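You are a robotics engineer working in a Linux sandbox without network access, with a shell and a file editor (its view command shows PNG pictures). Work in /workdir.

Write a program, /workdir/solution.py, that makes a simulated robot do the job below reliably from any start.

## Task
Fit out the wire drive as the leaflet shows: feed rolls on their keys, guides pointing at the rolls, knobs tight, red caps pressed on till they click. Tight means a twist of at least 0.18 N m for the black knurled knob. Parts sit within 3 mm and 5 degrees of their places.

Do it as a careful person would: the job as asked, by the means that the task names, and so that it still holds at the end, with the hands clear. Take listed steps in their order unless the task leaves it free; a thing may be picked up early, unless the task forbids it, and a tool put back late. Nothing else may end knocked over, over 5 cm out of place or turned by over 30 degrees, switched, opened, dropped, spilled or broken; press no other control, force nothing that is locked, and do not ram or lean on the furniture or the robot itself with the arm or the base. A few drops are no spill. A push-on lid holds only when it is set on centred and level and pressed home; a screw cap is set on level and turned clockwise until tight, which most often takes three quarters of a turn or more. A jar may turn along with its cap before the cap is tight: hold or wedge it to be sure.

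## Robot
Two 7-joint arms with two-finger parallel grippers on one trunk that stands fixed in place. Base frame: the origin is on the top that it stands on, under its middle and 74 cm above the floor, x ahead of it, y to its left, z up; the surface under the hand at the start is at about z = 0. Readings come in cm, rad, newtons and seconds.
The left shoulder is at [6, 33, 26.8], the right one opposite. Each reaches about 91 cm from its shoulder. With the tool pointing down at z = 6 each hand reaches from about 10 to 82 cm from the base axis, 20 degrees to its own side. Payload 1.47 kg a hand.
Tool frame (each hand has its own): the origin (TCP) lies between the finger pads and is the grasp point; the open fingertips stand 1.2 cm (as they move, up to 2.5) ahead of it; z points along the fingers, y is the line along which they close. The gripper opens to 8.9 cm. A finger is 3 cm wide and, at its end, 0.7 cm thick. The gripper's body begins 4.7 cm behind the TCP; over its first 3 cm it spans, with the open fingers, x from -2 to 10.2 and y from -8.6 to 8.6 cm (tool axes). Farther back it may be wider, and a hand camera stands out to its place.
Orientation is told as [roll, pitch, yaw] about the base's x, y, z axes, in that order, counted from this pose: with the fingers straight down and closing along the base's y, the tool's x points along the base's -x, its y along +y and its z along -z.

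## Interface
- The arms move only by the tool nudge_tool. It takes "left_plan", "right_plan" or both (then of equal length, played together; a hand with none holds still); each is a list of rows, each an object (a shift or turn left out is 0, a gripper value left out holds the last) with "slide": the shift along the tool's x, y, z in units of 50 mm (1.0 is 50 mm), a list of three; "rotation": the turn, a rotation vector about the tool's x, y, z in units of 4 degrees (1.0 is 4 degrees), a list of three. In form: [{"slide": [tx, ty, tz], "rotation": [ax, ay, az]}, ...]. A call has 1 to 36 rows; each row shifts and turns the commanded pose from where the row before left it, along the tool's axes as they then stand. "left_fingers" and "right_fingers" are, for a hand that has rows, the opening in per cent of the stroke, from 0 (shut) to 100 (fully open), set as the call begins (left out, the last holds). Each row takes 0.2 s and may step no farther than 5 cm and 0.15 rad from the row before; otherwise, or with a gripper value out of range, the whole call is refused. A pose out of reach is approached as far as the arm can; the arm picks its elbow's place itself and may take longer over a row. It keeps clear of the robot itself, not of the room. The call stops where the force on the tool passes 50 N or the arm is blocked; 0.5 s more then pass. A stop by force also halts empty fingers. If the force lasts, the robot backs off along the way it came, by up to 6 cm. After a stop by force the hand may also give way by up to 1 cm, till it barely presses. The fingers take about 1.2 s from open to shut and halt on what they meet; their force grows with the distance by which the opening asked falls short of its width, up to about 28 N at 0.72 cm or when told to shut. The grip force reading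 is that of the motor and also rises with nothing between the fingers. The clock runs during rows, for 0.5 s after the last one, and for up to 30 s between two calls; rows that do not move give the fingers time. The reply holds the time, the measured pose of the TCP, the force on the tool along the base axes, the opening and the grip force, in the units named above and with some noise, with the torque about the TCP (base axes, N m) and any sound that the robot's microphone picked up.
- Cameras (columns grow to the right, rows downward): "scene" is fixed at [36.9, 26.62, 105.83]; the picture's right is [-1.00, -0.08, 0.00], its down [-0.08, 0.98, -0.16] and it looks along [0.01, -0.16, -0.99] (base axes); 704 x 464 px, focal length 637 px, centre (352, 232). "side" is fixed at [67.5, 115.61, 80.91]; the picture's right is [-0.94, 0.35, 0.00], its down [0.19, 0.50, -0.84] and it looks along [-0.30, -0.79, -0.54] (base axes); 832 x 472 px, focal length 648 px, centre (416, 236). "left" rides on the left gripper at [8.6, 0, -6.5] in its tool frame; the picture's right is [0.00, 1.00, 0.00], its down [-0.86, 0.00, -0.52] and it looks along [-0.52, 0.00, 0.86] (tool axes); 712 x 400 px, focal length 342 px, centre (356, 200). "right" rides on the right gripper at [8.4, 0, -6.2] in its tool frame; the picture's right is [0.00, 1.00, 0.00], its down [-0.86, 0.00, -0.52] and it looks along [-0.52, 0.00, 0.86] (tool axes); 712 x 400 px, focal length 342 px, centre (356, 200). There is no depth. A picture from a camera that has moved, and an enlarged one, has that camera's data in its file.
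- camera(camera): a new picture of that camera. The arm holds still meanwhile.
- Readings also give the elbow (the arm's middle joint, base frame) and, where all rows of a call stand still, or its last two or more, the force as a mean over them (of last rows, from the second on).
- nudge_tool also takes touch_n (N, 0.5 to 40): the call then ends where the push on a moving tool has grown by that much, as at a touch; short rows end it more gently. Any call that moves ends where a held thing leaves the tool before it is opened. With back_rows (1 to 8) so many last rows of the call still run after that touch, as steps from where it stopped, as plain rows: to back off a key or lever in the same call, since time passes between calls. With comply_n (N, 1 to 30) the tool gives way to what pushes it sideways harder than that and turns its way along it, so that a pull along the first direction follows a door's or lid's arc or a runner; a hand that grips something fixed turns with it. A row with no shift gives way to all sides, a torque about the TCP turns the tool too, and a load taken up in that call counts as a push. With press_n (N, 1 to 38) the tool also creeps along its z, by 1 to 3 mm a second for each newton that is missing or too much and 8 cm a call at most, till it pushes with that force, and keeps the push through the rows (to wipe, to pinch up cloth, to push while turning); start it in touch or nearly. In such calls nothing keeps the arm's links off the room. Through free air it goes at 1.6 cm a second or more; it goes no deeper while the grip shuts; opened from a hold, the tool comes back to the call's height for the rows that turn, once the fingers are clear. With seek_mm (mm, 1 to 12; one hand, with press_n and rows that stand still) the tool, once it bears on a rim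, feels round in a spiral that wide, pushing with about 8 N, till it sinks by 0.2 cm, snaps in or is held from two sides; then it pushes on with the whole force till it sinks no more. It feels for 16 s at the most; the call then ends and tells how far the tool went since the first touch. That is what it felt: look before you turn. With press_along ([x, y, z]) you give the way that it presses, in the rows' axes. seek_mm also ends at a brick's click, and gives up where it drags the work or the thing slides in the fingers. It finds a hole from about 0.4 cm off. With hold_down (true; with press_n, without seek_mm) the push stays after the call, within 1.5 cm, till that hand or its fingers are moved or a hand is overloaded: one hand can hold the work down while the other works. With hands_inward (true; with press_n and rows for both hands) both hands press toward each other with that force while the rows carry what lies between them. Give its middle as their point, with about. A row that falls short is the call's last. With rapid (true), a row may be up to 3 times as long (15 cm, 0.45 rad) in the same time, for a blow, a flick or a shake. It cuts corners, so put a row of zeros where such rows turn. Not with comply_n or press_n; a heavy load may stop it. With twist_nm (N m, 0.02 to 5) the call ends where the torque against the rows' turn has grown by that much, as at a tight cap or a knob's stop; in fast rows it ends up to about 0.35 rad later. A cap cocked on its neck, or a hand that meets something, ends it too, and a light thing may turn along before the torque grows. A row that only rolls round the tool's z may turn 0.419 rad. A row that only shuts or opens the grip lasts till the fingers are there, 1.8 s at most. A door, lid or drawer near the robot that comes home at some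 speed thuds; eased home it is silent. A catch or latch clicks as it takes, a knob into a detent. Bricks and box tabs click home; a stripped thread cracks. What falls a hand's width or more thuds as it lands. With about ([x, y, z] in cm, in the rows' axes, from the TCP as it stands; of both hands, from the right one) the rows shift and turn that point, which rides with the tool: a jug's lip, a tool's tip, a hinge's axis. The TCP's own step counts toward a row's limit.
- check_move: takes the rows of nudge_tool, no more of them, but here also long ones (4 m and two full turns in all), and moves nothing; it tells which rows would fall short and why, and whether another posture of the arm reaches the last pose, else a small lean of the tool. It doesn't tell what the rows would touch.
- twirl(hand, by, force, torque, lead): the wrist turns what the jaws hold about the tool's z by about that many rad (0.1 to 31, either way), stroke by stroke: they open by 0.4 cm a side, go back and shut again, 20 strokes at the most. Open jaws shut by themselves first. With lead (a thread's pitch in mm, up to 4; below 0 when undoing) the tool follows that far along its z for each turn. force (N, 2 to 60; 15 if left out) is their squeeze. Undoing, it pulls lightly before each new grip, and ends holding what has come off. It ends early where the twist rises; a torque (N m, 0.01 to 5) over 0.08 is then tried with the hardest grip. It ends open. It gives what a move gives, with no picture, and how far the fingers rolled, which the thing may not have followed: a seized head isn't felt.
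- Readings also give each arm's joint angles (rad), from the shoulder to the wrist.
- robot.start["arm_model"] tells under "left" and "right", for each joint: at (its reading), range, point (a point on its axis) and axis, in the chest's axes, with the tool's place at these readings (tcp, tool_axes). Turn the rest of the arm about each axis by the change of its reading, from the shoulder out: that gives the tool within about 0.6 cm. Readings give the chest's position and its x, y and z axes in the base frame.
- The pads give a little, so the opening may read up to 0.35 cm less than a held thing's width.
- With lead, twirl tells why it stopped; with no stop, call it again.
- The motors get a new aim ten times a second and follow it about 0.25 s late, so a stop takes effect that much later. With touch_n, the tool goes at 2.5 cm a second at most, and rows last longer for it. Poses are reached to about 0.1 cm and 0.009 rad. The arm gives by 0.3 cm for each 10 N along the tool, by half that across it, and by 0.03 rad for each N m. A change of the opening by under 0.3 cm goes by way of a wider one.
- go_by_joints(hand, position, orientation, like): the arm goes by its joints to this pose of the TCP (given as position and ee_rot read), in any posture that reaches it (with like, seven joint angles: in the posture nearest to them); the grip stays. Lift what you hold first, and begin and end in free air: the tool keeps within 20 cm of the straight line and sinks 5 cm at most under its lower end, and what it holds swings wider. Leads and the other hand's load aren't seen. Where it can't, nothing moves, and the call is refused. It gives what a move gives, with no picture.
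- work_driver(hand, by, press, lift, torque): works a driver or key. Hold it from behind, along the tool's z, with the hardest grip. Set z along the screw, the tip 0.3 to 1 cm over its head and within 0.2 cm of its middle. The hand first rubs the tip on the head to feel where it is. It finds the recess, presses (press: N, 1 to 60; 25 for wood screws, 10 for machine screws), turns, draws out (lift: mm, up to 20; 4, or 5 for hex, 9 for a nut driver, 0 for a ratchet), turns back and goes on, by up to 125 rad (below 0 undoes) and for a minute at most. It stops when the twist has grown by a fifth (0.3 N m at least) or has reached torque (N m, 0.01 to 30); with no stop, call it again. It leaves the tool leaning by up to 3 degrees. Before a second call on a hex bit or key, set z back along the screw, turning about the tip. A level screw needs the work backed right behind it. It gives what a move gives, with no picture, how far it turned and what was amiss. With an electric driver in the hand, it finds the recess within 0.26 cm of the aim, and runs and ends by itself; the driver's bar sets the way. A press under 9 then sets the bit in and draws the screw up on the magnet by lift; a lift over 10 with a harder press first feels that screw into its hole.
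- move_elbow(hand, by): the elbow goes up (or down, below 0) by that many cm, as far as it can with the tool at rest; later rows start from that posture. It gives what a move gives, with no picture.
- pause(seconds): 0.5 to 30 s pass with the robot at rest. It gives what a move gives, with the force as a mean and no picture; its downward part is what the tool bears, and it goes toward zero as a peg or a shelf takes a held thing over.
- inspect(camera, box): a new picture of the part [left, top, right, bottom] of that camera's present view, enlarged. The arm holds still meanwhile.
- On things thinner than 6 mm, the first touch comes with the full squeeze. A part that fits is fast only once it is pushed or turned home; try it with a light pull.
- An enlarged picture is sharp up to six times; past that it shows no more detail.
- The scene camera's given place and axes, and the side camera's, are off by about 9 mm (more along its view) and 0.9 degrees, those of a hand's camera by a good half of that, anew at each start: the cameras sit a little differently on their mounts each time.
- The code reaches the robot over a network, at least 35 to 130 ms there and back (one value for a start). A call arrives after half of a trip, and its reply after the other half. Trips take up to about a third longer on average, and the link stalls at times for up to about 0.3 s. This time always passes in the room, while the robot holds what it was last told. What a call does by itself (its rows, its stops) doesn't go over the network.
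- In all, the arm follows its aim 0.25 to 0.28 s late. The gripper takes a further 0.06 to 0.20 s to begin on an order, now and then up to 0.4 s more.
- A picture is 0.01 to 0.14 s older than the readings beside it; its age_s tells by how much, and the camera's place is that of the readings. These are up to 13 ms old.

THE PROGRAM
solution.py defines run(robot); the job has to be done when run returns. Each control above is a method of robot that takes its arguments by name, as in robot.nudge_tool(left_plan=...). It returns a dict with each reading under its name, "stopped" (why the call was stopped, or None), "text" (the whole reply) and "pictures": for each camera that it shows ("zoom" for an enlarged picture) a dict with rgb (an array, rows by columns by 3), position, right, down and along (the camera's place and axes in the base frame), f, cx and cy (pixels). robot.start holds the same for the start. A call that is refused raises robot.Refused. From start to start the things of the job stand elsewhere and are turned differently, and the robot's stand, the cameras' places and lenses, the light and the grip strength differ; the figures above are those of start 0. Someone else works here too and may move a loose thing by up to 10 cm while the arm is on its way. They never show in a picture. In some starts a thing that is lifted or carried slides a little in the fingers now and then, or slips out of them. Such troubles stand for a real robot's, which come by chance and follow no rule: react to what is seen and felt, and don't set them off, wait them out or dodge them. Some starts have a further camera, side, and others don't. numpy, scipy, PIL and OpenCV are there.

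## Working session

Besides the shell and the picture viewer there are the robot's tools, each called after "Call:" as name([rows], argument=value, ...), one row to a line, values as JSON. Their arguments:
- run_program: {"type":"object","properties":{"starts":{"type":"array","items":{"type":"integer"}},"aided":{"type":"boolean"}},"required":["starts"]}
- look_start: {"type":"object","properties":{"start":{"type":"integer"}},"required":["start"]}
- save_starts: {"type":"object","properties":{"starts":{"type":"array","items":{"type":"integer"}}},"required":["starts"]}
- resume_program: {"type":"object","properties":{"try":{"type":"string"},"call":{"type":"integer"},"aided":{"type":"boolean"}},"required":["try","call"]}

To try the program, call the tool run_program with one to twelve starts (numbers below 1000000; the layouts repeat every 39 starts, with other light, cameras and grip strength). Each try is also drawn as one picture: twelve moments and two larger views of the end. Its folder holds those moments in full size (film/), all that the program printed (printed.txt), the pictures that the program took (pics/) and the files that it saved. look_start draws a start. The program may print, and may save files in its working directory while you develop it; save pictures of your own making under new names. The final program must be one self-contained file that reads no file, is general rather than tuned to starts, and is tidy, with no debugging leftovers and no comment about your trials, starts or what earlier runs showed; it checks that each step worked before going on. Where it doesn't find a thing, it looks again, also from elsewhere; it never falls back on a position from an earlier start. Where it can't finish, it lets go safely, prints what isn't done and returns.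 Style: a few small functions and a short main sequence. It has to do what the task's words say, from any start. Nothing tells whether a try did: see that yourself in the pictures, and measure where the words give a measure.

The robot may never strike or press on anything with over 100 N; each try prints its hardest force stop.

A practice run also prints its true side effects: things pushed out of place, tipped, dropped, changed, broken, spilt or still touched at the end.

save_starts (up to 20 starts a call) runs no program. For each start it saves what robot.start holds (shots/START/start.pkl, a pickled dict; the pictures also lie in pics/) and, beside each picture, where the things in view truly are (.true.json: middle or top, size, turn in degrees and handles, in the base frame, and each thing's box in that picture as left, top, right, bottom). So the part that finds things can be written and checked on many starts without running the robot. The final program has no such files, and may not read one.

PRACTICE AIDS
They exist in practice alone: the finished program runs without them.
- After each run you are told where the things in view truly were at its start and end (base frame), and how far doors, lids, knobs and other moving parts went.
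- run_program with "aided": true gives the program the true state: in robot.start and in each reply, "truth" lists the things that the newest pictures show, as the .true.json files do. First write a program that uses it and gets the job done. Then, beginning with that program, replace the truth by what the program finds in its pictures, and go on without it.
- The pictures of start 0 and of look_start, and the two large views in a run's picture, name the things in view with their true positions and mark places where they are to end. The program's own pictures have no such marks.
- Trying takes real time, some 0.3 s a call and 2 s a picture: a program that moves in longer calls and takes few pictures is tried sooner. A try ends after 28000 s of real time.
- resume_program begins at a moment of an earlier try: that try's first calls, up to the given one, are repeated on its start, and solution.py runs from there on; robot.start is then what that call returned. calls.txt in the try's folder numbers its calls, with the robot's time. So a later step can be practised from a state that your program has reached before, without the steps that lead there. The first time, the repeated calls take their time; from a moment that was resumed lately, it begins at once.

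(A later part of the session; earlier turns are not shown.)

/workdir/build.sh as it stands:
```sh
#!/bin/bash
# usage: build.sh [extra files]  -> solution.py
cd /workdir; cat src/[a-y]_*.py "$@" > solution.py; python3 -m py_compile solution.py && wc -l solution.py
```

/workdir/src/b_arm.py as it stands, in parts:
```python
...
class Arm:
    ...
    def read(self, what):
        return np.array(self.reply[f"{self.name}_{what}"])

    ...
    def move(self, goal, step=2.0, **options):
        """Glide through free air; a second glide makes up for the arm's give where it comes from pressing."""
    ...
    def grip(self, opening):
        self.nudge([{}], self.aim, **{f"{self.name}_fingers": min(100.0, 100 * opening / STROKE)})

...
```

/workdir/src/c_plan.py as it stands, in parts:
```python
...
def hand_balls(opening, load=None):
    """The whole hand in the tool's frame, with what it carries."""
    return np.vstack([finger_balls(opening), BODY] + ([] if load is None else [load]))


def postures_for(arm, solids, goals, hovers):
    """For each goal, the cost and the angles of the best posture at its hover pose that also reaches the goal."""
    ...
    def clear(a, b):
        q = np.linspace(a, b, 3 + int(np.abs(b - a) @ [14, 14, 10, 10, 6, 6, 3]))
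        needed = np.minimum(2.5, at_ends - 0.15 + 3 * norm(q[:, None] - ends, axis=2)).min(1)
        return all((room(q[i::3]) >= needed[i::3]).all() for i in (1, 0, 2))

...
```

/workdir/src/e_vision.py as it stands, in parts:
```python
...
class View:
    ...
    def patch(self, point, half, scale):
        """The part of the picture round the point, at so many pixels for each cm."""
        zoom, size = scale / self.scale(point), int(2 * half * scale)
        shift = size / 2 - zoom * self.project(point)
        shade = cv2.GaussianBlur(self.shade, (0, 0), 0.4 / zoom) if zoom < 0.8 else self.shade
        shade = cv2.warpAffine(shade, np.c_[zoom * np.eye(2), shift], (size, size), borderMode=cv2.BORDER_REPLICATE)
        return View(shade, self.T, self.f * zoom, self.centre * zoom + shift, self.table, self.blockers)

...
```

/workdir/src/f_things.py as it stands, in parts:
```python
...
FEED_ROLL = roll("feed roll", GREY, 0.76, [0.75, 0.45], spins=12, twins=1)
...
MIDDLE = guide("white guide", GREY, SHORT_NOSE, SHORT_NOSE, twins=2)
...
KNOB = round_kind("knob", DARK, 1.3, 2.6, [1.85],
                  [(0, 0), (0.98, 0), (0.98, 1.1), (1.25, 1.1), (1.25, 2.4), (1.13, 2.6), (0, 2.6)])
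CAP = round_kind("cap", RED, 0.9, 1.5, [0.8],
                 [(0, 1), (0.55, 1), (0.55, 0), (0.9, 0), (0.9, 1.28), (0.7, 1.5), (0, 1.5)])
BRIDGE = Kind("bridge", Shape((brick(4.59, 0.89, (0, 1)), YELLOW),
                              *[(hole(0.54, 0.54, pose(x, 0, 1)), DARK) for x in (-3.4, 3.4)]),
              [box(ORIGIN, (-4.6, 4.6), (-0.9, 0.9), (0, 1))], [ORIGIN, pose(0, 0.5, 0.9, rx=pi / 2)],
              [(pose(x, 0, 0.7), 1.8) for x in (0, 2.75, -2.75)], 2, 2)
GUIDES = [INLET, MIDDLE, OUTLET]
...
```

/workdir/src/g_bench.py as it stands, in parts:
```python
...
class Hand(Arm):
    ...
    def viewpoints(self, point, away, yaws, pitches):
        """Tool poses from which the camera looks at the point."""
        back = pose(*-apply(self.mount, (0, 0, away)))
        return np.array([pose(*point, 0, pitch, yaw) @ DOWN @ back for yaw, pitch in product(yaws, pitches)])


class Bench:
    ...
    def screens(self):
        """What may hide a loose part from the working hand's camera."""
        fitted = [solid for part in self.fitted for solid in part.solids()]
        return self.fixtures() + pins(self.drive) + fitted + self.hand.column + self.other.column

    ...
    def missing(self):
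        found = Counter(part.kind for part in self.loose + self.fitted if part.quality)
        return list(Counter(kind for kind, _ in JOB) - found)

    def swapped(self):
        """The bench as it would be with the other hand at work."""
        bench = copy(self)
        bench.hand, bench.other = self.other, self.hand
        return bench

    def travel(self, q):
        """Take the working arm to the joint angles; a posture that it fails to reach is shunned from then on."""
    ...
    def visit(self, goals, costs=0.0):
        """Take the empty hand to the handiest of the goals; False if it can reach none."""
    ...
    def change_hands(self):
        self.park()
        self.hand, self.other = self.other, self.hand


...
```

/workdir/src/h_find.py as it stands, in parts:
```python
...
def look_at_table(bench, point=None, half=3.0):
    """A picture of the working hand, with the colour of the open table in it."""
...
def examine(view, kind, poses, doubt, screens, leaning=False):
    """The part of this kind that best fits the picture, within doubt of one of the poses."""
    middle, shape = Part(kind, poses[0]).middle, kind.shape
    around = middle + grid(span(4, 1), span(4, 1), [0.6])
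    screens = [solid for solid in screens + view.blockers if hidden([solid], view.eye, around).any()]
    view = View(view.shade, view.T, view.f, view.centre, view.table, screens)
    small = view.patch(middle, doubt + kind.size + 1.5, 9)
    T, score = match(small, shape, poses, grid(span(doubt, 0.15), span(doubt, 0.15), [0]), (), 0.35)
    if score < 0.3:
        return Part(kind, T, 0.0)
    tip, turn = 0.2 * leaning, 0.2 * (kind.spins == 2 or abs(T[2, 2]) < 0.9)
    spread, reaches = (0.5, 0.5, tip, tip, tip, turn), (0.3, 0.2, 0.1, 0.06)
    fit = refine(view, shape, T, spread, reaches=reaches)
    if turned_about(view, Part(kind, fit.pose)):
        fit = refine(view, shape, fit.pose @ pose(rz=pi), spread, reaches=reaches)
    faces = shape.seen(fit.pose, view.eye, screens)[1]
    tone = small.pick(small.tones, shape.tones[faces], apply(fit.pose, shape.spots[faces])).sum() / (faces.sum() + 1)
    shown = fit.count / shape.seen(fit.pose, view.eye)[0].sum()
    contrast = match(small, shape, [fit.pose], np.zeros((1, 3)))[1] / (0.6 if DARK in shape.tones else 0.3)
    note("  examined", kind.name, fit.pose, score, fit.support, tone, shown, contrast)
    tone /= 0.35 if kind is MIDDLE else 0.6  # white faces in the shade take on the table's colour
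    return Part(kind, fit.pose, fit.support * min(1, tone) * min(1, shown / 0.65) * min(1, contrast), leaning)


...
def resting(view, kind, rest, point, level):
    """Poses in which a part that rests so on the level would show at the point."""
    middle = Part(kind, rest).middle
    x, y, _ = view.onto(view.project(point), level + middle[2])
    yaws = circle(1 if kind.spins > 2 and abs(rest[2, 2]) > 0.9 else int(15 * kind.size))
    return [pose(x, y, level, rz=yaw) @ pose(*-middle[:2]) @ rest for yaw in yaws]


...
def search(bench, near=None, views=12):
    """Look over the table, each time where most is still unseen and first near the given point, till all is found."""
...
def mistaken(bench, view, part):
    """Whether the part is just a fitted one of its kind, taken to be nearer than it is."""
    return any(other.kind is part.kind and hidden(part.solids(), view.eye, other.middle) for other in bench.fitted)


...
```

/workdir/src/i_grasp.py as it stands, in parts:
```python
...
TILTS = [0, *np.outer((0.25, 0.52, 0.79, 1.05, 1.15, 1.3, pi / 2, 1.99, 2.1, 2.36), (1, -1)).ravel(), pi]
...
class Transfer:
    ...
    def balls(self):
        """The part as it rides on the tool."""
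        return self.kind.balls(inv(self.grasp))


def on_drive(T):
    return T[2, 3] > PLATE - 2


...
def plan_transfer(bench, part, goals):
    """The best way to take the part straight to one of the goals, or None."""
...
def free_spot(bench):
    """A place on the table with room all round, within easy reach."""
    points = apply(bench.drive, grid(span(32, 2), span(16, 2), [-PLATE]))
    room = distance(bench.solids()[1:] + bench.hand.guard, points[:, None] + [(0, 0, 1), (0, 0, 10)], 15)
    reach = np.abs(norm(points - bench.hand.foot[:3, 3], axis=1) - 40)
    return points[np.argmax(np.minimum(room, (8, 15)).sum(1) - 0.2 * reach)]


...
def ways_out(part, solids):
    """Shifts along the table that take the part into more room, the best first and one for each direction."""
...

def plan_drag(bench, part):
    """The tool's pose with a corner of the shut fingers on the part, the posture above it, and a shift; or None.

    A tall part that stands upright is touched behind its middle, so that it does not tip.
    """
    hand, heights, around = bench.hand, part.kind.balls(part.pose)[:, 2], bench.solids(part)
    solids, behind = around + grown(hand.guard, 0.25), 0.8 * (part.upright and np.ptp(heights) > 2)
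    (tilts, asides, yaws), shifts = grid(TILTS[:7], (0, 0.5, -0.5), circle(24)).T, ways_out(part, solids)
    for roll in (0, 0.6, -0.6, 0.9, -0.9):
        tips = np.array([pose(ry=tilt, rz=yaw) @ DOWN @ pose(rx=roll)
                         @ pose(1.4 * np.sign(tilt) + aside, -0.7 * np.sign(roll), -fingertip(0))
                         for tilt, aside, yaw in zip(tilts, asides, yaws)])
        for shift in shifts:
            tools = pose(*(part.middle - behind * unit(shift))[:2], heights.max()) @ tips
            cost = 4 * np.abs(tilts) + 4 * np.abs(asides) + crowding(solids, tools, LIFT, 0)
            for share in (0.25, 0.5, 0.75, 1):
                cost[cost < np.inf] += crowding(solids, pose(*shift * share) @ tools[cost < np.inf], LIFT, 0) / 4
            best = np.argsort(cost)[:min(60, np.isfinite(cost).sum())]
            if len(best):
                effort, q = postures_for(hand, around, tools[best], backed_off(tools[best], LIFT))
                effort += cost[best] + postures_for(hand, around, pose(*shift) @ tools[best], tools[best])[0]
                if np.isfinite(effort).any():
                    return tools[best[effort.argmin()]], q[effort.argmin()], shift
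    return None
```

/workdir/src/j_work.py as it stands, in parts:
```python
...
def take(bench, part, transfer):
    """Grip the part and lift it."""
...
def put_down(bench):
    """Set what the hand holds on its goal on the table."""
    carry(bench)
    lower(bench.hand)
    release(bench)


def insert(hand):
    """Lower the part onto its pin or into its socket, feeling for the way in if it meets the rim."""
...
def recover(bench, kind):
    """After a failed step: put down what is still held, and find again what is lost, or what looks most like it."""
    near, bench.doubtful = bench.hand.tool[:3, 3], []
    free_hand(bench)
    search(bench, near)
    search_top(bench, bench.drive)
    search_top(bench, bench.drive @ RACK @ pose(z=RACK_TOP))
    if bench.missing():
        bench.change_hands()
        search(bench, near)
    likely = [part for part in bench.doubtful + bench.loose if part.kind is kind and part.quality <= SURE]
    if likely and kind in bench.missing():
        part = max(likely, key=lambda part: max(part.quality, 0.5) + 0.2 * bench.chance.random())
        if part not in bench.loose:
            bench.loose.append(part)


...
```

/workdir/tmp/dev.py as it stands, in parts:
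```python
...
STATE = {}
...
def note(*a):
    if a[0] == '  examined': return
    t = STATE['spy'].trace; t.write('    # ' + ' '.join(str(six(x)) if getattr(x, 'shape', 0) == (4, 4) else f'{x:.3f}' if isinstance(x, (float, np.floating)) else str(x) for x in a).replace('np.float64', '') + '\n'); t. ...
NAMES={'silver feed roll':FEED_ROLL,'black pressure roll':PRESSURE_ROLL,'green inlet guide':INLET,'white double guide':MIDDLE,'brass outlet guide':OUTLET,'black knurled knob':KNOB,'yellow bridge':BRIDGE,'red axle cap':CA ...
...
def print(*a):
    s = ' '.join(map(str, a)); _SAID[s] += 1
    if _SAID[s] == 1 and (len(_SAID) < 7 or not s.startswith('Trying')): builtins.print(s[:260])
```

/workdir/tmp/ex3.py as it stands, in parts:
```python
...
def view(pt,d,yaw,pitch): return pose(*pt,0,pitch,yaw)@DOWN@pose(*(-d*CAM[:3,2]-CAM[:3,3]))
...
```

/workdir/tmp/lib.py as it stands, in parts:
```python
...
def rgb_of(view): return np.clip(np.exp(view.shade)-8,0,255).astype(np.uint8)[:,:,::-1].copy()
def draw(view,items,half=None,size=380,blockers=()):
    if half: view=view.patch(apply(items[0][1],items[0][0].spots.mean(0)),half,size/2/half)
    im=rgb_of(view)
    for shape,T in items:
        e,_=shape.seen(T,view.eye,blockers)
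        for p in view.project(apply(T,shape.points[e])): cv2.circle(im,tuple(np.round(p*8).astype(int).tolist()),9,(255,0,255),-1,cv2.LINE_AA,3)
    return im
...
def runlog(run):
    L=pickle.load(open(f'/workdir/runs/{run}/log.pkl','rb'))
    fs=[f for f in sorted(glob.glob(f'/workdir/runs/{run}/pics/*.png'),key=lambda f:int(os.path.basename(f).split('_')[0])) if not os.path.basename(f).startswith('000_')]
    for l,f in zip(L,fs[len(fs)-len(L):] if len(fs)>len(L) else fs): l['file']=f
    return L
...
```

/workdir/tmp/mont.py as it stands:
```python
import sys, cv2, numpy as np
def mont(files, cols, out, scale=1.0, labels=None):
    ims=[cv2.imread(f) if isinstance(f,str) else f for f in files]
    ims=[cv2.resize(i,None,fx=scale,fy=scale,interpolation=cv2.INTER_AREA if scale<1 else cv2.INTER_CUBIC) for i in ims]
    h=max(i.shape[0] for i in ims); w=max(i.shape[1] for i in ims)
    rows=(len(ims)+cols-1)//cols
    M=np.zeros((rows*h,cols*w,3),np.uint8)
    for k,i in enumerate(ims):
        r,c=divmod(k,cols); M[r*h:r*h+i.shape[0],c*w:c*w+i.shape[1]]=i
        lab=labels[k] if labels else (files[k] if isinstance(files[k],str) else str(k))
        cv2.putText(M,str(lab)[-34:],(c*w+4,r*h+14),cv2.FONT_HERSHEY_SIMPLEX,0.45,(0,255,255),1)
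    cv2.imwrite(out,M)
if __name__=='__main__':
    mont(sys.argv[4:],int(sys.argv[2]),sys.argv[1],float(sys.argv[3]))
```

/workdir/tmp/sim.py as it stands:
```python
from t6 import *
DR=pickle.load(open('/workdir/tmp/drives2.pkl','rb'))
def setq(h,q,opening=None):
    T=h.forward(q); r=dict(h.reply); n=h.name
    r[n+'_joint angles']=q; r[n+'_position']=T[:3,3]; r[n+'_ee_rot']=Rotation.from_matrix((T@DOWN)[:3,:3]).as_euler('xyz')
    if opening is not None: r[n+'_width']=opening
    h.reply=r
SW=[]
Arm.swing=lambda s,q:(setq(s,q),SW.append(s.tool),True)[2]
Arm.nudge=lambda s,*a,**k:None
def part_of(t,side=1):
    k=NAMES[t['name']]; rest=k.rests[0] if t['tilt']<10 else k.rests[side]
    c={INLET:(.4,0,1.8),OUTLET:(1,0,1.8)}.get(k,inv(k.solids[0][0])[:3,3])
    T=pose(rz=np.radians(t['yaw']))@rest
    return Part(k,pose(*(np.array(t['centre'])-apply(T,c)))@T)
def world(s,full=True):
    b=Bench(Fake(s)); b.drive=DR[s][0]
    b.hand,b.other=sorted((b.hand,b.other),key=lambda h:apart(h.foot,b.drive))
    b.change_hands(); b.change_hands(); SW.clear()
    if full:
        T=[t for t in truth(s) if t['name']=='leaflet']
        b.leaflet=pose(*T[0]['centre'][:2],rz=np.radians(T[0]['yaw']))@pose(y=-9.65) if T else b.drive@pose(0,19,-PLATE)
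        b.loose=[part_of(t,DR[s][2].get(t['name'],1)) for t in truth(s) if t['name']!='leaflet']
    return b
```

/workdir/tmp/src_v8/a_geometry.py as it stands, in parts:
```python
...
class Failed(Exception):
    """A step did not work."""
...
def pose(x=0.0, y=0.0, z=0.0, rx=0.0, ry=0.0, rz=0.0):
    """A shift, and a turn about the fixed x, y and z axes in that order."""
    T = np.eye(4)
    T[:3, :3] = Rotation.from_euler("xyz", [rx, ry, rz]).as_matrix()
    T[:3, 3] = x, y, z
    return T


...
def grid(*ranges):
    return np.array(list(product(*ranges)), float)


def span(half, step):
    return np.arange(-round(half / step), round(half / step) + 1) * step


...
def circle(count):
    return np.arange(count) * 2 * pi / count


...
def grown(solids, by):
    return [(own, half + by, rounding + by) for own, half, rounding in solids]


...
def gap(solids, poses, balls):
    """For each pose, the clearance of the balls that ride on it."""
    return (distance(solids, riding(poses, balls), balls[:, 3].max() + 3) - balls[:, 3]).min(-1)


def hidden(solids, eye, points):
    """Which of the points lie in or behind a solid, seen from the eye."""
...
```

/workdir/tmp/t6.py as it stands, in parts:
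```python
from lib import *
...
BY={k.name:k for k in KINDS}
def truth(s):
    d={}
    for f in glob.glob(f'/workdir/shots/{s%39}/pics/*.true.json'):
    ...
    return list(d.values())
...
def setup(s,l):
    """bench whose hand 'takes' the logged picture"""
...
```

```bash
cd /workdir; export OMP_NUM_THREADS=1; python3 - <<'E'
import sys; sys.path.insert(0,'tmp'); from sub import sub
sub('h','''    tone /= 0.35 if kind is MIDDLE else 0.6  # white faces in the shade take on the table's colour
''','''    tone /= 0.35 if kind is MIDDLE or kind is FEED_ROLL and turn else 0.6  # their steep faces take the table's colour
''')
sub('h','''    """Whether the part is just a fitted one of its kind, taken to be nearer than it is."""
    return any(other.kind is part.kind and hidden(part.solids(), view.eye, other.middle) for other in bench.fitted)
''','''    """Whether the part is just a fitted one of its kind, or a grey face that looks like a feed roll on edge."""
    return (any(other.kind is part.kind and hidden(part.solids(), view.eye, other.middle) for other in bench.fitted)
            or part.kind is FEED_ROLL and abs(part.pose[2, 2]) < 0.5)
''')
s=open('src/i_grasp.py').read()
a=s.index('def plan_drag(')
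s=s[:a]+'''def plan_drag(bench, part):
    """The tool's pose with the shut fingertips on the part, the posture above it, and a shift; or None.

    A tall part that stands upright is touched behind its middle, so that it does not tip. A bridge on its side or
    a guide on its head is touched ahead of it with a finger's corner, so that it does.
    """
    hand, heights, around = bench.hand, part.kind.balls(part.pose)[:, 2], bench.solids(part)
    tip = part.kind is BRIDGE and part.pose[2, 2] < 0.5 or part.kind in GUIDES and part.pose[2, 2] < -0.9
    solids, behind = around + grown(hand.guard, 0.25), 0.8 * (part.upright and np.ptp(heights) > 2) - 0.15 * tip
    (tilts, asides, yaws), shifts = grid(TILTS[int(tip):7], span(0.5 * (not tip), 0.5), circle(24)).T, ways_out(part, solids)
    for roll in (0, 0.6, -0.6, 0.9, -0.9)[int(tip):]:
'''+s[s.index("        tips = np.array([pose(ry=tilt"):]
open('src/i_grasp.py','w').write(s)
sub('j','''    if bench.missing():
        bench.change_hands()
        search(bench, near)
''','''    if bench.missing():
        bench.change_hands()
        if all(part.kind is not kind for part in bench.loose):
            bench.loose.clear()  # it may lie where another part was
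        search(bench, near)
''')
E
cat > tmp/drop3.py <<'E'

_approach = approach
DONE = set()
def place_as(bench, part, rest, heights):
    for h in heights:
        for b in (bench, bench.swapped()):
            spot = free_spot(b)
            tr = plan_transfer(b, part, [pose(*spot[:2], h, rz=a) @ rest for a in circle(12)])
            if tr: return tr
def approach(bench, kind, goal):
    n = len(bench.fitted); st = bench.hand.robot.start
    if 'steps' not in STATE:
        STATE['rng'] = rng = np.random.default_rng(int(abs(st['left_position'][0]) * 100 + abs(st['right_position'][1]) * 100))
        STATE['steps'] = {1, int(rng.choice([3, 4, 5, 6, 8, 8])), 9, 11}
    rng = STATE['rng']
    if n in DONE or n not in STATE['steps'] or kind is BRIDGE: return _approach(bench, kind, goal)
    DONE.add(n)
    chain = [kind.rests[1]] + [pose(z=kind.solids[0][1][2] * 2, rx=pi)] * (kind in (FEED_ROLL, KNOB, CAP))
    global choose
    keep = choose
    try:
        for rest in chain:
            choose = lambda b, parts, g: (parts[0], place_as(b, parts[0], rest, (0, .55, 1, 1.3)))
            if choose(bench, [p for p in bench.loose if p.kind is kind], 0)[1] is None: break
            found = _approach(bench, kind, goal)
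            if not found: break
            take(bench, *found); put_down(bench)
    finally: choose = keep
    look_at_table(bench)
    now = [(t['centre'], t['tilt']) for t in STATE['truth'] if NAMES.get(t['name']) is kind and t['centre'][2] < 5]
    builtins.print('set', kind.name, [t for _, t in now], end='; '); note("DROPPED", kind.name, now)
    bench.loose[:] = [p for p in bench.loose if p.kind is not kind]
    raise Failed("dropped")
_carry = carry
def carry(bench):
    hand, hold = bench.hand, bench.hand.hold; n = len(bench.fitted)
    if n in DONE or hold.kind is not BRIDGE or not on_drive(hold.goal): return _carry(bench)
    DONE.add(n); kind = hold.kind; spot, solids = free_spot(bench), bench.solids()
    for z in (4, 6, 8, 10, 13, 17, 22):
        goals = np.array([pose(*spot[:2], z, rz=a) @ pose(rx=s * 1.2) for a in circle(12) for s in (1, -1)])
        tools = goals @ hold.grasp
        ok = gap(solids + hand.guard, tools, hand_balls(hold.width + 1.5, hold.balls())) > .4
        if not ok.any(): continue
        cost, q = postures_for(hand, solids, tools[ok], tools[ok])
        for i in np.argsort(cost)[:min(2, np.isfinite(cost).sum())]:
            try: bench.travel(q[i])
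            except Failed: continue
            hand.grip(hold.width + 1.5); hand.hold = None; hand.move(hand.tool @ pose(z=-4))
            bench.visit(hand.viewpoints(spot, 30, circle(8), (0.25,))); look_at_table(bench)
            now = [(t['centre'], t['tilt']) for t in STATE['truth'] if NAMES.get(t['name']) is kind]
            builtins.print('drop', kind.name, [t for _, t in now], end='; '); note("DROPPED", kind.name, z, now)
            raise Failed("dropped")
    return _carry(bench)
E
./build.sh tmp/dev.py tmp/drop3.py; cd tmp; python3 t47.py s 5 14 21 18 42 50
```

```text
1930 solution.py
5 L 25 bridge 1 [ -5. -12.] [ 14.5 -14.9] 1s [drag]topple
14 L 5 bridge 1 [-14.  -4.] [13.1 -2.6] 1s [drag]topple
21 L 11 bridge 1 [-13.9   8.9] [49.  20.4] 2s [drag]topple
42 L 3 bridge 1 [-17.  -7.] [16.  -9.4] 1s [drag]topple
50 L 29 bridge 1 [-18.8  -2.6] [28.9 -6.2] 1s [drag]topple
18 L 33 green guide 3 [-10.4  10.5] [ 42.1 -14.5] 6s [drag]topple
```

Call:
run_program(starts=[22,23,0,3,6,11], aided=true)

```text
start 22: the program ran to its end; ended at 1616 s after 774 calls; force stops 0; side effects: none; picture: runs/039_start22/film.png
truly, at the start (base frame, cm): silver feed roll middle [15.9, -19.7, 0.6], turned 132.0 degrees; black pressure roll middle [38.5, -4.3, 0.6], turned -130.0 degrees; silver feed roll middle [8.8, 2.0, 0.6], turned 123.0 degrees; black pressure roll middle [26.5, -1.1, 0.6], turned -110.0 degrees; yellow bridge middle [29.1, 15.7, 0.5], turned -36.0 degrees; green inlet guide middle [35.9, -25.2, 1.8], turned 128.0 degrees; white double guide middle [29.8, -36.6, 1.8], turned 18.0 degrees; brass outlet guide middle [44.4, -36.5, 1.8], turned 97.0 degrees; black knurled knob middle [9.7, -19.7, 1.3], turned -94.0 degrees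; red axle cap middle [36.1, -31.3, 0.8], turned -27.0 degrees; black knurled knob middle [23.8, -37.1, 1.3], turned -171.0 degrees; red axle cap middle [27.2, -42.5, 0.8], turned 26.0 degrees; leaflet middle [58.5, -27.9, 13.3], turned -92.0 degrees
truly, at the end (base frame, cm): silver feed roll middle [24.6, -16.6, 8.7], turned -179.0 degrees; black pressure roll middle [28.4, -16.6, 8.7], turned -145.0 degrees; silver feed roll middle [24.6, -23.4, 8.7], turned -122.0 degrees; black pressure roll middle [28.4, -23.4, 8.7], turned -134.0 degrees; yellow bridge middle [28.4, -20.0, 9.8], turned 90.0 degrees; green inlet guide middle [26.5, -12.6, 8.6], turned -90.0 degrees; white double guide middle [26.5, -20.0, 8.6], turned 90.0 degrees; brass outlet guide middle [26.5, -26.8, 8.6], turned 90.0 degrees; black knurled knob middle [24.6, -23.4, 10.6], turned -73.0 degrees; red axle cap middle [28.4, -16.6, 11.1], turned 1.0 degrees; black knurled knob middle [24.6, -16.6, 10.6], turned 77.0 degrees; red axle cap middle [28.4, -23.4, 11.1], turned 100.0 degrees
Trying again: the right arm did not arrive (stopped (right hand): the held thing left the tool; the commanded pose is now the measured one).
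set feed roll [180]; Trying again: dropped.
set knob [180]; drop bridge [0]; set cap [90]; The drive is fitted out.
cpu 155 pictures 161 calls 764

start 23: the program ran to its end; ended at 1219 s after 587 calls; force stops 0; side effects: none; picture: runs/039_start23/film.png
truly, at the start (base frame, cm): silver feed roll middle [13.9, -24.0, 0.6], turned -153.0 degrees; black pressure roll middle [27.8, -7.0, 0.6], turned -15.0 degrees; silver feed roll middle [16.1, -16.2, 0.6], turned -87.0 degrees; black pressure roll middle [14.6, -2.7, 0.6], turned -79.0 degrees; yellow bridge middle [28.3, -35.4, 0.5], turned -154.0 degrees; green inlet guide middle [40.2, -36.2, 1.8], turned -43.0 degrees; white double guide middle [47.4, -27.8, 1.8], turned 167.0 degrees; brass outlet guide middle [56.3, -48.8, 1.8], turned 73.0 degrees; black knurled knob middle [22.2, -44.4, 1.3], turned -176.0 degrees; red axle cap middle [36.4, -38.7, 0.8], turned -171.0 degrees; black knurled knob middle [35.4, -50.3, 1.3], turned 145.0 degrees; red axle cap middle [43.2, -47.0, 0.8], turned 148.0 degrees; leaflet middle [41.6, 0.8, 13.3], turned -48.0 degrees
truly, at the end (base frame, cm): silver feed roll middle [34.0, -27.4, 8.7], turned -74.0 degrees; black pressure roll middle [31.8, -19.9, 8.7], turned 60.0 degrees; silver feed roll middle [29.1, -22.6, 8.7], turned -136.0 degrees; black pressure roll middle [36.6, -24.7, 8.7], turned 30.0 degrees; yellow bridge middle [34.2, -22.3, 9.8], turned -45.0 degrees; green inlet guide middle [27.6, -18.5, 8.6], turned -45.0 degrees; white double guide middle [32.8, -23.7, 8.6], turned 135.0 degrees; brass outlet guide middle [37.7, -28.5, 8.6], turned 135.0 degrees; black knurled knob middle [33.9, -27.4, 10.6], turned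 -62.0 degrees; red axle cap middle [36.6, -24.8, 11.1], turned 136.0 degrees; black knurled knob middle [29.1, -22.6, 10.6], turned 153.0 degrees; red axle cap middle [31.8, -19.9, 11.1], turned -152.0 degrees
set feed roll [0]; Trying again: dropped.
Trying again: the fingers did not get the feed roll.
set pressure roll [90]; Trying again: the left hand did not arrive (out of reach).
drop bridge [180]; solution.py:1830: UserWarning: Gimbal lock detected. Setting third angle to zero since it is not possible to uniquely determine all angles.
  t = STATE['spy'].trace; t.write('    # ' + ' '.join(str(six(x)) if getattr(x, 'shape', 0) == (4, 4) else f'{x:.3f}' if isinstance(x, (float, np.floating)) else str(x) for x in a).replace('np.float64', '') + '\n'); t.flush()
set cap [90]; The drive is fitted out.
cpu 96 pictures 120 calls 586

start 0: the program ran to its end; ended at 1598 s after 775 calls; force stops 0; side effects: none; picture: runs/039_start0/film.png
truly, at the start (base frame, cm): silver feed roll middle [33.3, 35.2, 0.6], turned 143.0 degrees; black pressure roll middle [46.7, 25.5, 0.6], turned -168.0 degrees; silver feed roll middle [42.2, 35.3, 0.6], turned 86.0 degrees; black pressure roll middle [58.0, 29.3, 0.6], turned -54.0 degrees; yellow bridge middle [26.6, 26.4, 0.5], turned -156.0 degrees; green inlet guide middle [30.9, -0.9, 1.8], turned 163.0 degrees; white double guide middle [33.8, -8.0, 1.8], turned -144.0 degrees; brass outlet guide middle [10.3, 2.4, 1.8], turned 40.0 degrees; black knurled knob middle [13.3, 15.2, 1.3], turned -151.0 degrees; red axle cap middle [13.2, -0.7, 0.8], turned -137.0 degrees; black knurled knob middle [21.3, 9.6, 1.3], turned -8.0 degrees; red axle cap middle [16.7, -17.8, 0.8], turned -129.0 degrees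; leaflet middle [60.4, 3.7, 13.3], turned -135.0 degrees
truly, at the end (base frame, cm): silver feed roll middle [34.0, 20.4, 8.7], turned 134.0 degrees; black pressure roll middle [31.8, 12.9, 8.7], turned 119.0 degrees; silver feed roll middle [29.1, 15.6, 8.7], turned -164.0 degrees; black pressure roll middle [36.6, 17.7, 8.7], turned -69.0 degrees; yellow bridge middle [34.2, 15.3, 9.8], turned -135.0 degrees; green inlet guide middle [38.1, 21.9, 8.6], turned -135.0 degrees; white double guide middle [32.8, 16.6, 8.6], turned -135.0 degrees; brass outlet guide middle [28.0, 11.8, 8.6], turned 45.0 degrees; black knurled knob middle [29.1, 15.6, 10.6], turned 17.0 degrees; red axle cap middle [36.6, 17.7, 11.2], turned 164.0 degrees; black knurled knob middle [33.9, 20.4, 10.6], turned 155.0 degrees; red axle cap middle [31.8, 12.9, 11.2], turned -2.0 degrees
set feed roll [180]; Trying again: dropped.
set knob [180]; drop bridge [0]; set cap [90]; The drive is fitted out.
cpu 217 pictures 159 calls 773

start 3: the program ran to its end; ended at 1531 s after 778 calls; force stops 0; side effects: none; picture: runs/039_start3/film.png
truly, at the start (base frame, cm): silver feed roll middle [14.1, 0.1, 0.6], turned 49.0 degrees; black pressure roll middle [30.1, -1.1, 0.6], turned 65.0 degrees; silver feed roll middle [18.5, -10.8, 0.6], turned 20.0 degrees; black pressure roll middle [16.4, 6.6, 0.6], turned -64.0 degrees; yellow bridge middle [7.6, -7.4, 0.5], turned 104.0 degrees; green inlet guide middle [49.4, -22.7, 2.0], turned 45.0 degrees; white double guide middle [63.7, -23.9, 1.8], turned -75.0 degrees; brass outlet guide middle [55.5, -27.9, 2.0], turned 45.0 degrees; black knurled knob middle [44.0, -35.4, 1.3], turned 51.0 degrees; red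 axle cap middle [46.5, -19.1, 0.8], turned 21.0 degrees; black knurled knob middle [54.0, -42.5, 1.3], turned -151.0 degrees; red axle cap middle [51.9, -32.2, 0.8], turned 86.0 degrees; leaflet middle [52.7, 3.7, 13.3], turned -53.0 degrees
truly, at the end (base frame, cm): silver feed roll middle [29.2, -15.5, 8.7], turned -135.0 degrees; black pressure roll middle [31.8, -12.9, 8.7], turned 31.0 degrees; silver feed roll middle [33.9, -20.4, 8.7], turned -75.0 degrees; black pressure roll middle [36.6, -17.7, 8.7], turned -91.0 degrees; yellow bridge middle [34.2, -15.3, 9.8], turned 135.0 degrees; green inlet guide middle [27.6, -11.4, 8.6], turned -45.0 degrees; white double guide middle [32.9, -16.6, 8.6], turned 135.0 degrees; brass outlet guide middle [37.7, -21.5, 8.6], turned 135.0 degrees; black knurled knob middle [29.1, -15.6, 10.6], turned 60.0 degrees; red axle cap middle [31.8, -12.9, 11.1], turned -173.0 degrees; black knurled knob middle [33.9, -20.4, 10.6], turned 103.0 degrees; red axle cap middle [36.6, -17.7, 11.1], turned 10.0 degrees
set feed roll [180]; Trying again: dropped.
set knob [180]; drop bridge [0]; Trying again: the fingers did not get the bridge.
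set cap [180]; solution.py:332: UserWarning: Gimbal lock detected. Setting third angle to zero since it is not possible to uniquely determine all angles.
  return all(self.hop(start, end) for start, end in zip(stops, stops[1:]))
Trying again: the cap did not go in.
The drive is fitted out.
cpu 102 pictures 150 calls 778

start 6: the program ran to its end; ended at 2047 s after 974 calls; force stops 0; side effects: none; picture: runs/039_start6/film.png
truly, at the start (base frame, cm): silver feed roll middle [43.3, 29.5, 0.6], turned 3.0 degrees; black pressure roll middle [46.7, 16.1, 0.6], turned -6.0 degrees; silver feed roll middle [50.1, 35.2, 0.6], turned -176.0 degrees; black pressure roll middle [53.2, 25.5, 0.6], turned 39.0 degrees; yellow bridge middle [37.1, 36.3, 0.5], turned -36.0 degrees; green inlet guide middle [24.0, 7.0, 1.8], turned -160.0 degrees; white double guide middle [23.7, -2.5, 2.0], turned -45.0 degrees; brass outlet guide middle [21.6, -6.0, 2.0], turned -45.0 degrees; black knurled knob middle [21.6, 31.5, 1.3], turned -98.0 degrees; red axle cap middle [19.8, 15.5, 0.8], turned 102.0 degrees; black knurled knob middle [21.5, 20.2, 1.3], turned 146.0 degrees; red axle cap middle [33.0, 1.2, 0.8], turned 74.0 degrees; leaflet middle [58.9, 5.7, 13.3], turned -140.0 degrees
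truly, at the end (base frame, cm): silver feed roll middle [33.9, 20.3, 8.7], turned 136.0 degrees; black pressure roll middle [31.8, 12.9, 8.7], turned 117.0 degrees; silver feed roll middle [29.1, 15.5, 8.7], turned -164.0 degrees; black pressure roll middle [36.6, 17.7, 8.7], turned 25.0 degrees; yellow bridge middle [34.2, 15.3, 9.8], turned 45.0 degrees; green inlet guide middle [38.1, 21.9, 8.6], turned -135.0 degrees; white double guide middle [32.8, 16.6, 8.6], turned 45.0 degrees; brass outlet guide middle [28.1, 11.8, 8.6], turned 45.0 degrees; black knurled knob middle [33.9, 20.4, 10.6], turned 66.0 degrees; red axle cap middle [44.3, 44.9, 0.8], turned 21.0 degrees; black knurled knob middle [29.1, 15.6, 10.6], turned 77.0 degrees; red axle cap middle [36.6, 17.7, 11.1], turned 179.0 degrees
set feed roll [180]; Trying again: dropped.
set green guide [0]; Trying again: the left hand did not arrive (out of reach).
set cap [180]; Trying again: the cap did not go in.
Stopped: the cap could not be fitted. Not fitted: cap.
cpu 103 pictures 172 calls 969

start 11: the program ran to its end; ended at 1185 s after 582 calls; force stops 0; side effects: none; picture: runs/039_start11/film.png
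truly, at the start (base frame, cm): silver feed roll middle [38.1, 31.7, 0.6], turned -108.0 degrees; black pressure roll middle [47.6, 22.6, 0.6], turned 103.0 degrees; silver feed roll middle [52.0, 42.0, 0.6], turned 160.0 degrees; black pressure roll middle [47.1, 35.6, 0.6], turned -99.0 degrees; yellow bridge middle [61.8, 33.4, 0.5], turned -56.0 degrees; green inlet guide middle [26.8, 0.1, 2.0], turned -45.0 degrees; white double guide middle [35.3, -2.7, 1.8], turned 30.0 degrees; brass outlet guide middle [20.2, -7.7, 1.8], turned -24.0 degrees; black knurled knob middle [17.4, 27.5, 1.3], turned -101.0 degrees; red axle cap middle [23.5, 7.2, 0.8], turned -33.0 degrees; black knurled knob middle [11.4, -2.0, 1.3], turned -132.0 degrees; red axle cap middle [16.0, -14.9, 0.8], turned -118.0 degrees; leaflet middle [54.6, -1.7, 13.3], turned -136.0 degrees
truly, at the end (base frame, cm): silver feed roll middle [33.9, 20.3, 8.7], turned 134.0 degrees; black pressure roll middle [31.8, 12.9, 8.7], turned 56.0 degrees; silver feed roll middle [29.1, 15.6, 8.7], turned -163.0 degrees; black pressure roll middle [36.6, 17.7, 8.7], turned -123.0 degrees; yellow bridge middle [34.2, 15.3, 9.8], turned 45.0 degrees; green inlet guide middle [38.1, 21.9, 8.6], turned -135.0 degrees; white double guide middle [32.9, 16.6, 8.6], turned 45.0 degrees; brass outlet guide middle [28.0, 11.8, 8.6], turned 46.0 degrees; black knurled knob middle [29.1, 15.6, 10.6], turned 56.0 degrees; red axle cap middle [31.8, 12.9, 11.1], turned -1.0 degrees; black knurled knob middle [33.9, 20.4, 10.6], turned 116.0 degrees; red axle cap middle [36.6, 17.7, 11.1], turned -28.0 degrees
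set feed roll [180]; Trying again: dropped.
set green guide [0]; Trying again: the left hand did not arrive (out of reach).
set cap [90]; The drive is fitted out.
cpu 110 pictures 136 calls 581
```

```bash
cd /workdir; cp tmp/final_v8.py solution.py; for s in 23 6 11; do echo == $s; grep -B6 "out of reach" runs/039_start$s/trace.txt | head -8| sed 's/  */ /g' | cut -c1-210; done; for s in 3 6; do echo == $s; grep -A400 "DROPPED cap" runs/039_start$s/trace.txt | grep -B1 "# measured\|# found\|FAILED\|# sought" | grep -v "^--\|nudge" | sed 's/  */ /g; s/ was .*\[.true.,/ true/' | head -24 | cut -c1-150; done; grep -A40 "DROPPED bridge" runs/039_start23/trace.txt | grep -B1 measured | cut -c1-100
```

```text
== 23
293 nudge {'touch_n': 5} 422.2 [40.36, -36.32, 6.65] [0.0, 0.249, 2.396] [-0.9, 0.4, -0.6] 2.05 
294 nudge {'touch_n': 4} 424.0 [40.4, -36.32, 5.4] [0.0, 0.249, 2.396] [-0.1, -1.1, 0.7] 2.05 
295 nudge {'left_fingers': 0.0} 425.2 [40.4, -36.32, 5.39] [0.0, 0.249, 2.396] [0.1, 0.0, -0.4] 1.42 
296 nudge {'touch_n': 12} 426.6 [40.4, -36.45, 6.79] [0.0, 0.251, 2.396] [0.9, -0.5, -0.6] 1.42 
297 nudge 428.0 [39.96, -35.68, 11.57] [0.0, 0.263, 2.396] [4.8, -6.1, 0.2] 1.42 
298 nudge 429.0 [39.88, -35.65, 11.66] [-0.002, 0.26, 2.396] [8.9, -8.8, 2.1] 1.42 
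 # FAILED the left hand did not arrive (out of reach)
== 6
427 nudge {'left_fingers': 0.0} 976.4 [39.48, 34.69, 2.78] [-0.002, 0.0, -0.621] [0.0, 0.3, 0.4] 1.8 
428 nudge {'touch_n': 12} 977.8 [39.57, 34.68, 4.0] [-0.002, -0.002, -0.62] [1.1, 0.6, 0.0] 1.8 
429 nudge 979.2 [39.56, 34.78, 8.75] [-0.002, -0.002, -0.62] [0.4, -0.2, -0.3] 1.8 
430 go_by 981.0 [46.36, 38.23, 7.43] [-0.55, 0.244, -1.206] [0.4, 0.6, -0.9] 1.8 dq 0.03 
431 go_by 982.7 [46.78, 42.15, 4.97] [-1.201, 0.005, -1.571] [-0.1, -0.7, -1.1] 1.8 dq 0.01 
432 nudge {'left_fingers': 37.08} 983.9 [46.75, 42.16, 5.0] [-1.201, 0.003, -1.571] [-0.3, 0.7, -0.1] 3.26 
433 nudge 985.1 [50.02, 42.05, 6.22] [-1.196, 0.004, -1.571] [-0.5, 0.0, -0.8] 3.26 {'left hand out of reach, approached as far as the arm can': 'row 3 (row 3: the arm is stretched; short by 0.6 cm and 0.0 rad)
434 nudge 985.9 [49.97, 42.07, 6.31] [-1.201, 0.004, -1.571] [0.4, -0.4, 0.1] 3.26 {'left hand out of reach, approached as far as the arm can': 'row 1 (row 1: the arm is stretched; short by 0.5 cm and 0.0 rad)'
== 11
466 nudge {'touch_n': 12} 999.4 [60.46, 35.52, 3.91] [-0.002, 0.0, 2.155] [-0.4, 0.2, -0.6] 1.81 
467 nudge 1000.7 [60.4, 35.51, 8.73] [-0.002, 0.0, 2.155] [0.3, -0.4, 0.0] 1.81 
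468 go_by 1001.9 [60.33, 35.41, 19.0] [-0.003, 0.0, 2.155] [-0.5, 0.0, -0.3] 1.81 dq 0.00 
469 go_by 1003.2 [54.07, 43.41, 9.51] [0.585, -0.134, 2.099] [0.8, 0.4, -0.1] 1.81 dq 0.01 
470 go_by 1004.6 [45.08, 48.42, 5.03] [1.197, -0.002, 2.096] [-0.6, 0.3, -0.4] 1.81 dq 0.01 
471 nudge {'left_fingers': 37.08} 1005.8 [45.06, 48.41, 5.0] [1.199, -0.003, 2.096] [-0.3, -0.9, 0.1] 3.23 
472 nudge 1006.9 [47.46, 49.73, 5.99] [1.197, -0.003, 2.096] [0.3, -0.1, -0.3] 3.23 {'left hand out of reach, approached as far as the arm can': 'row 3 (row 3: the arm is stretched; short by 1.1 cm and 0.0 rad)
473 nudge 1007.6 [47.42, 49.71, 6.01] [1.199, -0.004, 2.096] [0.2, -0.5, -0.3] 3.23 {'left hand out of reach, approached as far as the arm can': 'row 1 (row 1: the arm is stretched; short by 1.1 cm and 0.0 rad)
== 3
 # DROPPED cap [([45.1, -43.5, 0.8], 180)]
 # FAILED dropped
651 inspe pic 132
 # found cap [ 45.057 -43.52 1.5 180. 0. 0. ] 0.864
657 inspe pic 134
 # measured 0.833 [ 45.056 -43.526 1.5 180. 0. 0. ] true [45.1, -43.5, 0.8], -161.0, 180]
679 inspe pic 137
 # measured 0.372 [20.349 6.323 0.9 90. 0. 47.797] true [21.4, 5.1, 0.8], -89.0, 180]
685 inspe pic 139
 # measured 0.742 [20.923 5.515 0.9 90. 0. 50.686] true [21.4, 5.1, 0.8], -89.0, 180]
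 # sought [ 0.263 -0.135 0.898 -0.13 0.305 3.055]
 # FAILED the cap did not go in
721 inspe pic 143
 # measured 0.905 [ 44.174 -44.872 1.5 180. 0. 0. ] true [44.2, -44.8, 0.8], 61.0, 180]
727 inspe pic 145
 # measured 0.949 [ 44.16 -44.904 1.5 180. 0. 0. ] true [44.2, -44.8, 0.8], 61.0, 180]
748 inspe pic 148
 # measured 0.952 [ 19.517 7.549 0.9 -90. -15. -89.494] true [20.3, 7.5, 0.9], -89.0, 90]
 # sought [-0.007 0.067 0.058 0.884 0.192 0.078]
== 6
 # DROPPED cap [([44.7, 43.3, 0.8], 180)]
 # FAILED dropped
521 inspe pic 111
 # found cap [44.589 43.256 0. 0. 0. 0. ] 0.855
526 inspe pic 113
 # measured 0.812 [44.657 43.241 0. 0. 0. 0. ] true [44.7, 43.3, 0.8], 25.0, 180]
 # sought [-0.118 0.052 0.76 -0.122 -0.211 -0.77 ]
 # FAILED the cap did not go in
556 inspe pic 117
 # measured 0.812 [44.113 45.036 0. 0. 0. 0. ] true [44.2, 45.1, 0.8], 24.0, 180]
 # sought [-0.199 -0.047 0.74 0.074 -0.277 -0.954]
 # FAILED the cap did not go in
585 inspe pic 121
 # measured 0.768 [44.171 44.922 0. 0. 0. 0. ] true [44.3, 45.0, 0.8], 24.0, 180]
 # sought [-0.208 -0.004 0.76 0.104 -0.387 -1.011]
 # FAILED the cap did not go in
615 inspe pic 125
 # measured 0.812 [44.244 44.946 0. 0. 0. 0. ] true [44.3, 45.0, 0.8], 23.0, 180]
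 # sought [ 0.217 -0.244 0.76 0.185 -0.247 -0.896]
 # FAILED the cap did not go in
645 inspe pic 129
 # measured 0.826 [44.141 44.982 0. 0. 0. 0. ] true [44.2, 45.0, 0.8], 23.0, 180]
 # sought [ 0.15 -0.223 0.75 0.104 -0.387 -1.183]
 # FAILED the cap did not go in
476 inspe  pic 105
    # measured 0.947 [16.234  0.28   0.     0.     0.    95.616] was [16.272  0.283  0.     0.     0
```

```bash
cd /workdir/tmp; export OMP_NUM_THREADS=1; cat > t52.py <<'E'
from sim import *
import lib,re
lib.note=lambda *a: print('   %d'%round(a[2][2,2]),'sc %.2f sup %.2f tone %.2f sh %.2f co %.2f'%a[3:],end=' |')
ims=[]
for s,k in ((3,132),(3,134),(3,137),(3,139),(3,143),(3,148),(6,111),(6,113),(6,117),(6,121)):
    run=f'039_start{s}'; L=runlog(run); b,v=setup(s,L[k]); P=L[k]['point']; print(s,k,end=' ')
    ps=[examine(v,CAP,resting(v,CAP,r,P,0),1.5,b.screens()) for r in CAP.rests]; print()
    ims+=[rgb_of(v.patch(ps[2].middle,1.8,48))]+[draw(v,[(CAP.shape,p.pose)],1.8,172) for p in ps]
L=runlog('039_start23'); b,v=setup(23,L[105]); ims.append(rgb_of(v.patch(L[105]['point'],5,17)))
mont(ims,8,'o.png')
E
python3 t52.py; grep -B14 -A12 "out of reach)" ../runs/039_start23/trace.txt | sed 's/  */ /g' | cut -c1-170 | grep -v "^29[3-8]"
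```

```text
3 132    1 sc 0.75 sup 0.84 tone 0.80 sh 1.00 co 2.40 |   0 sc 0.71 sup 0.80 tone 0.90 sh 1.00 co 1.97 |   -1 sc 0.74 sup 0.93 tone 0.80 sh 1.00 co 2.35 |
3 134    1 sc 0.79 sup 0.75 tone 0.94 sh 1.00 co 2.49 |   0 sc 0.69 sup 0.61 tone 0.77 sh 1.00 co 1.93 |   -1 sc 0.74 sup 0.82 tone 0.82 sh 1.00 co 2.32 |
3 137    0 sc 0.43 sup 0.48 tone 0.56 sh 1.00 co 1.31 |   -1 sc 0.35 sup 0.26 tone 0.60 sh 1.00 co 0.76 |
3 139    1 sc 0.77 sup 0.80 tone 0.87 sh 1.00 co 2.41 |   0 sc 0.71 sup 0.72 tone 0.77 sh 1.00 co 2.08 |   -1 sc 0.75 sup 0.90 tone 0.82 sh 1.00 co 2.31 |
3 143    1 sc 0.70 sup 0.75 tone 0.71 sh 1.00 co 2.31 |   0 sc 0.62 sup 0.60 tone 0.79 sh 1.00 co 1.80 |   -1 sc 0.68 sup 0.97 tone 0.68 sh 1.00 co 2.15 |
3 148    1 sc 0.72 sup 0.80 tone 0.94 sh 1.00 co 2.11 |   0 sc 0.72 sup 0.95 tone 0.90 sh 1.00 co 2.29 |   -1 sc 0.65 sup 0.68 tone 0.95 sh 1.00 co 1.73 |
6 111    1 sc 0.78 sup 0.86 tone 0.88 sh 1.00 co 2.33 |   0 sc 0.72 sup 0.86 tone 0.85 sh 1.00 co 2.18 |   -1 sc 0.73 sup 0.95 tone 0.82 sh 1.00 co 2.30 |
6 113    1 sc 0.78 sup 0.81 tone 0.86 sh 1.00 co 2.40 |   0 sc 0.71 sup 0.68 tone 0.81 sh 1.00 co 1.95 |   -1 sc 0.71 sup 0.86 tone 0.80 sh 1.00 co 2.28 |
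6 117    1 sc 0.79 sup 0.81 tone 0.84 sh 1.00 co 2.38 |   0 sc 0.70 sup 0.69 tone 0.80 sh 1.00 co 2.07 |   -1 sc 0.71 sup 0.87 tone 0.79 sh 1.00 co 2.28 |
6 121    1 sc 0.78 sup 0.77 tone 0.86 sh 1.00 co 2.41 |   0 sc 0.71 sup 0.64 tone 0.83 sh 1.00 co 1.94 |   -1 sc 0.71 sup 0.84 tone 0.81 sh 1.00 co 2.28 |
286 go_by 413.6 [34.42, -33.86, 21.51] [0.567, 0.885, 1.861] [0.1, 1.2, -0.4] 2.05 dq 0.03 
287 go_by 415.5 [33.79, -36.97, 19.86] [0.468, 0.398, 1.927] [1.0, -0.4, 0.0] 2.05 dq 0.03 
288 go_by 417.2 [39.48, -35.48, 19.05] [0.0, 0.251, 2.407] [-0.4, 0.2, -0.7] 2.05 dq 0.09 
289 go_by 418.5 [39.42, -35.57, 11.2] [0.0, 0.251, 2.405] [-0.8, 0.5, -0.1] 2.05 dq 0.01 
290 nudge 419.3 [39.45, -35.56, 11.24] [0.0, 0.251, 2.405] [0.6, -0.1, 0.5] 2.05 
291 camer pic 78
292 inspe pic 79
 # measured 0.970 [ 39.921 -35.879 0. 0. 0. -42.605] was [ 39.896 -35.927 0. 0. 0. -42. ] ['true', [40.2, -36.2, 1.8], -43.0, 0]
 # FAILED the left hand did not arrive (out of reach)
299 nudge {'touch_n': 10} 430.6 [39.52, -35.51, 12.17] [-0.005, 0.248, 2.394] [5.5, -3.6, -0.5] 1.42 
300 go_by 432.0 [39.21, -34.88, 25.71] [0.009, 0.294, 2.396] [0.6, 0.1, -0.4] 1.42 dq 0.07 
301 go_by 433.6 [33.44, -29.35, 26.15] [0.047, 0.161, 3.016] [0.4, -0.3, 0.8] 1.42 dq 0.01 
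302 go_by 435.1 [25.9, -18.7, 24.09] [-0.005, 0.145, -2.676] [-0.3, -0.3, 0.0] 1.42 dq 0.03 
303 go_by 436.8 [18.8, -3.65, 19.0] [0.0, 0.248, -2.098] [0.2, 0.6, -0.5] 1.42 dq 0.02 
304 go_by 437.9 [18.87, -3.68, 11.29] [0.0, 0.248, -2.098] [0.0, 0.2, 0.2] 1.42 dq 0.01 
305 nudge 438.8 [19.0, -3.27, 9.96] [0.0, 0.246, -2.098] [0.5, -0.5, 0.9] 1.42 
306 inspe pic 80
 # held 0.719 0 [-0.004 -0.002 -0.033 0.278 0.338 0.133] ['true', [19.1, -3.1, 6.4], 59.0, 15] [18.665 -3.845 6.373]
 # held 0.633 96 [-0.203 -0. 0.868 -0.02 0.372 -0.299] ['true', [19.1, -3.1, 6.4], 59.0, 15] [18.665 -3.845 6.373]
 # held 0.944 96 [-0.042 -0.003 -0.111 0.329 17.411 0.253] ['true', [19.1, -3.1, 6.4], 59.0, 15] [18.665 -3.845 6.373]
 # slid 1.002
```

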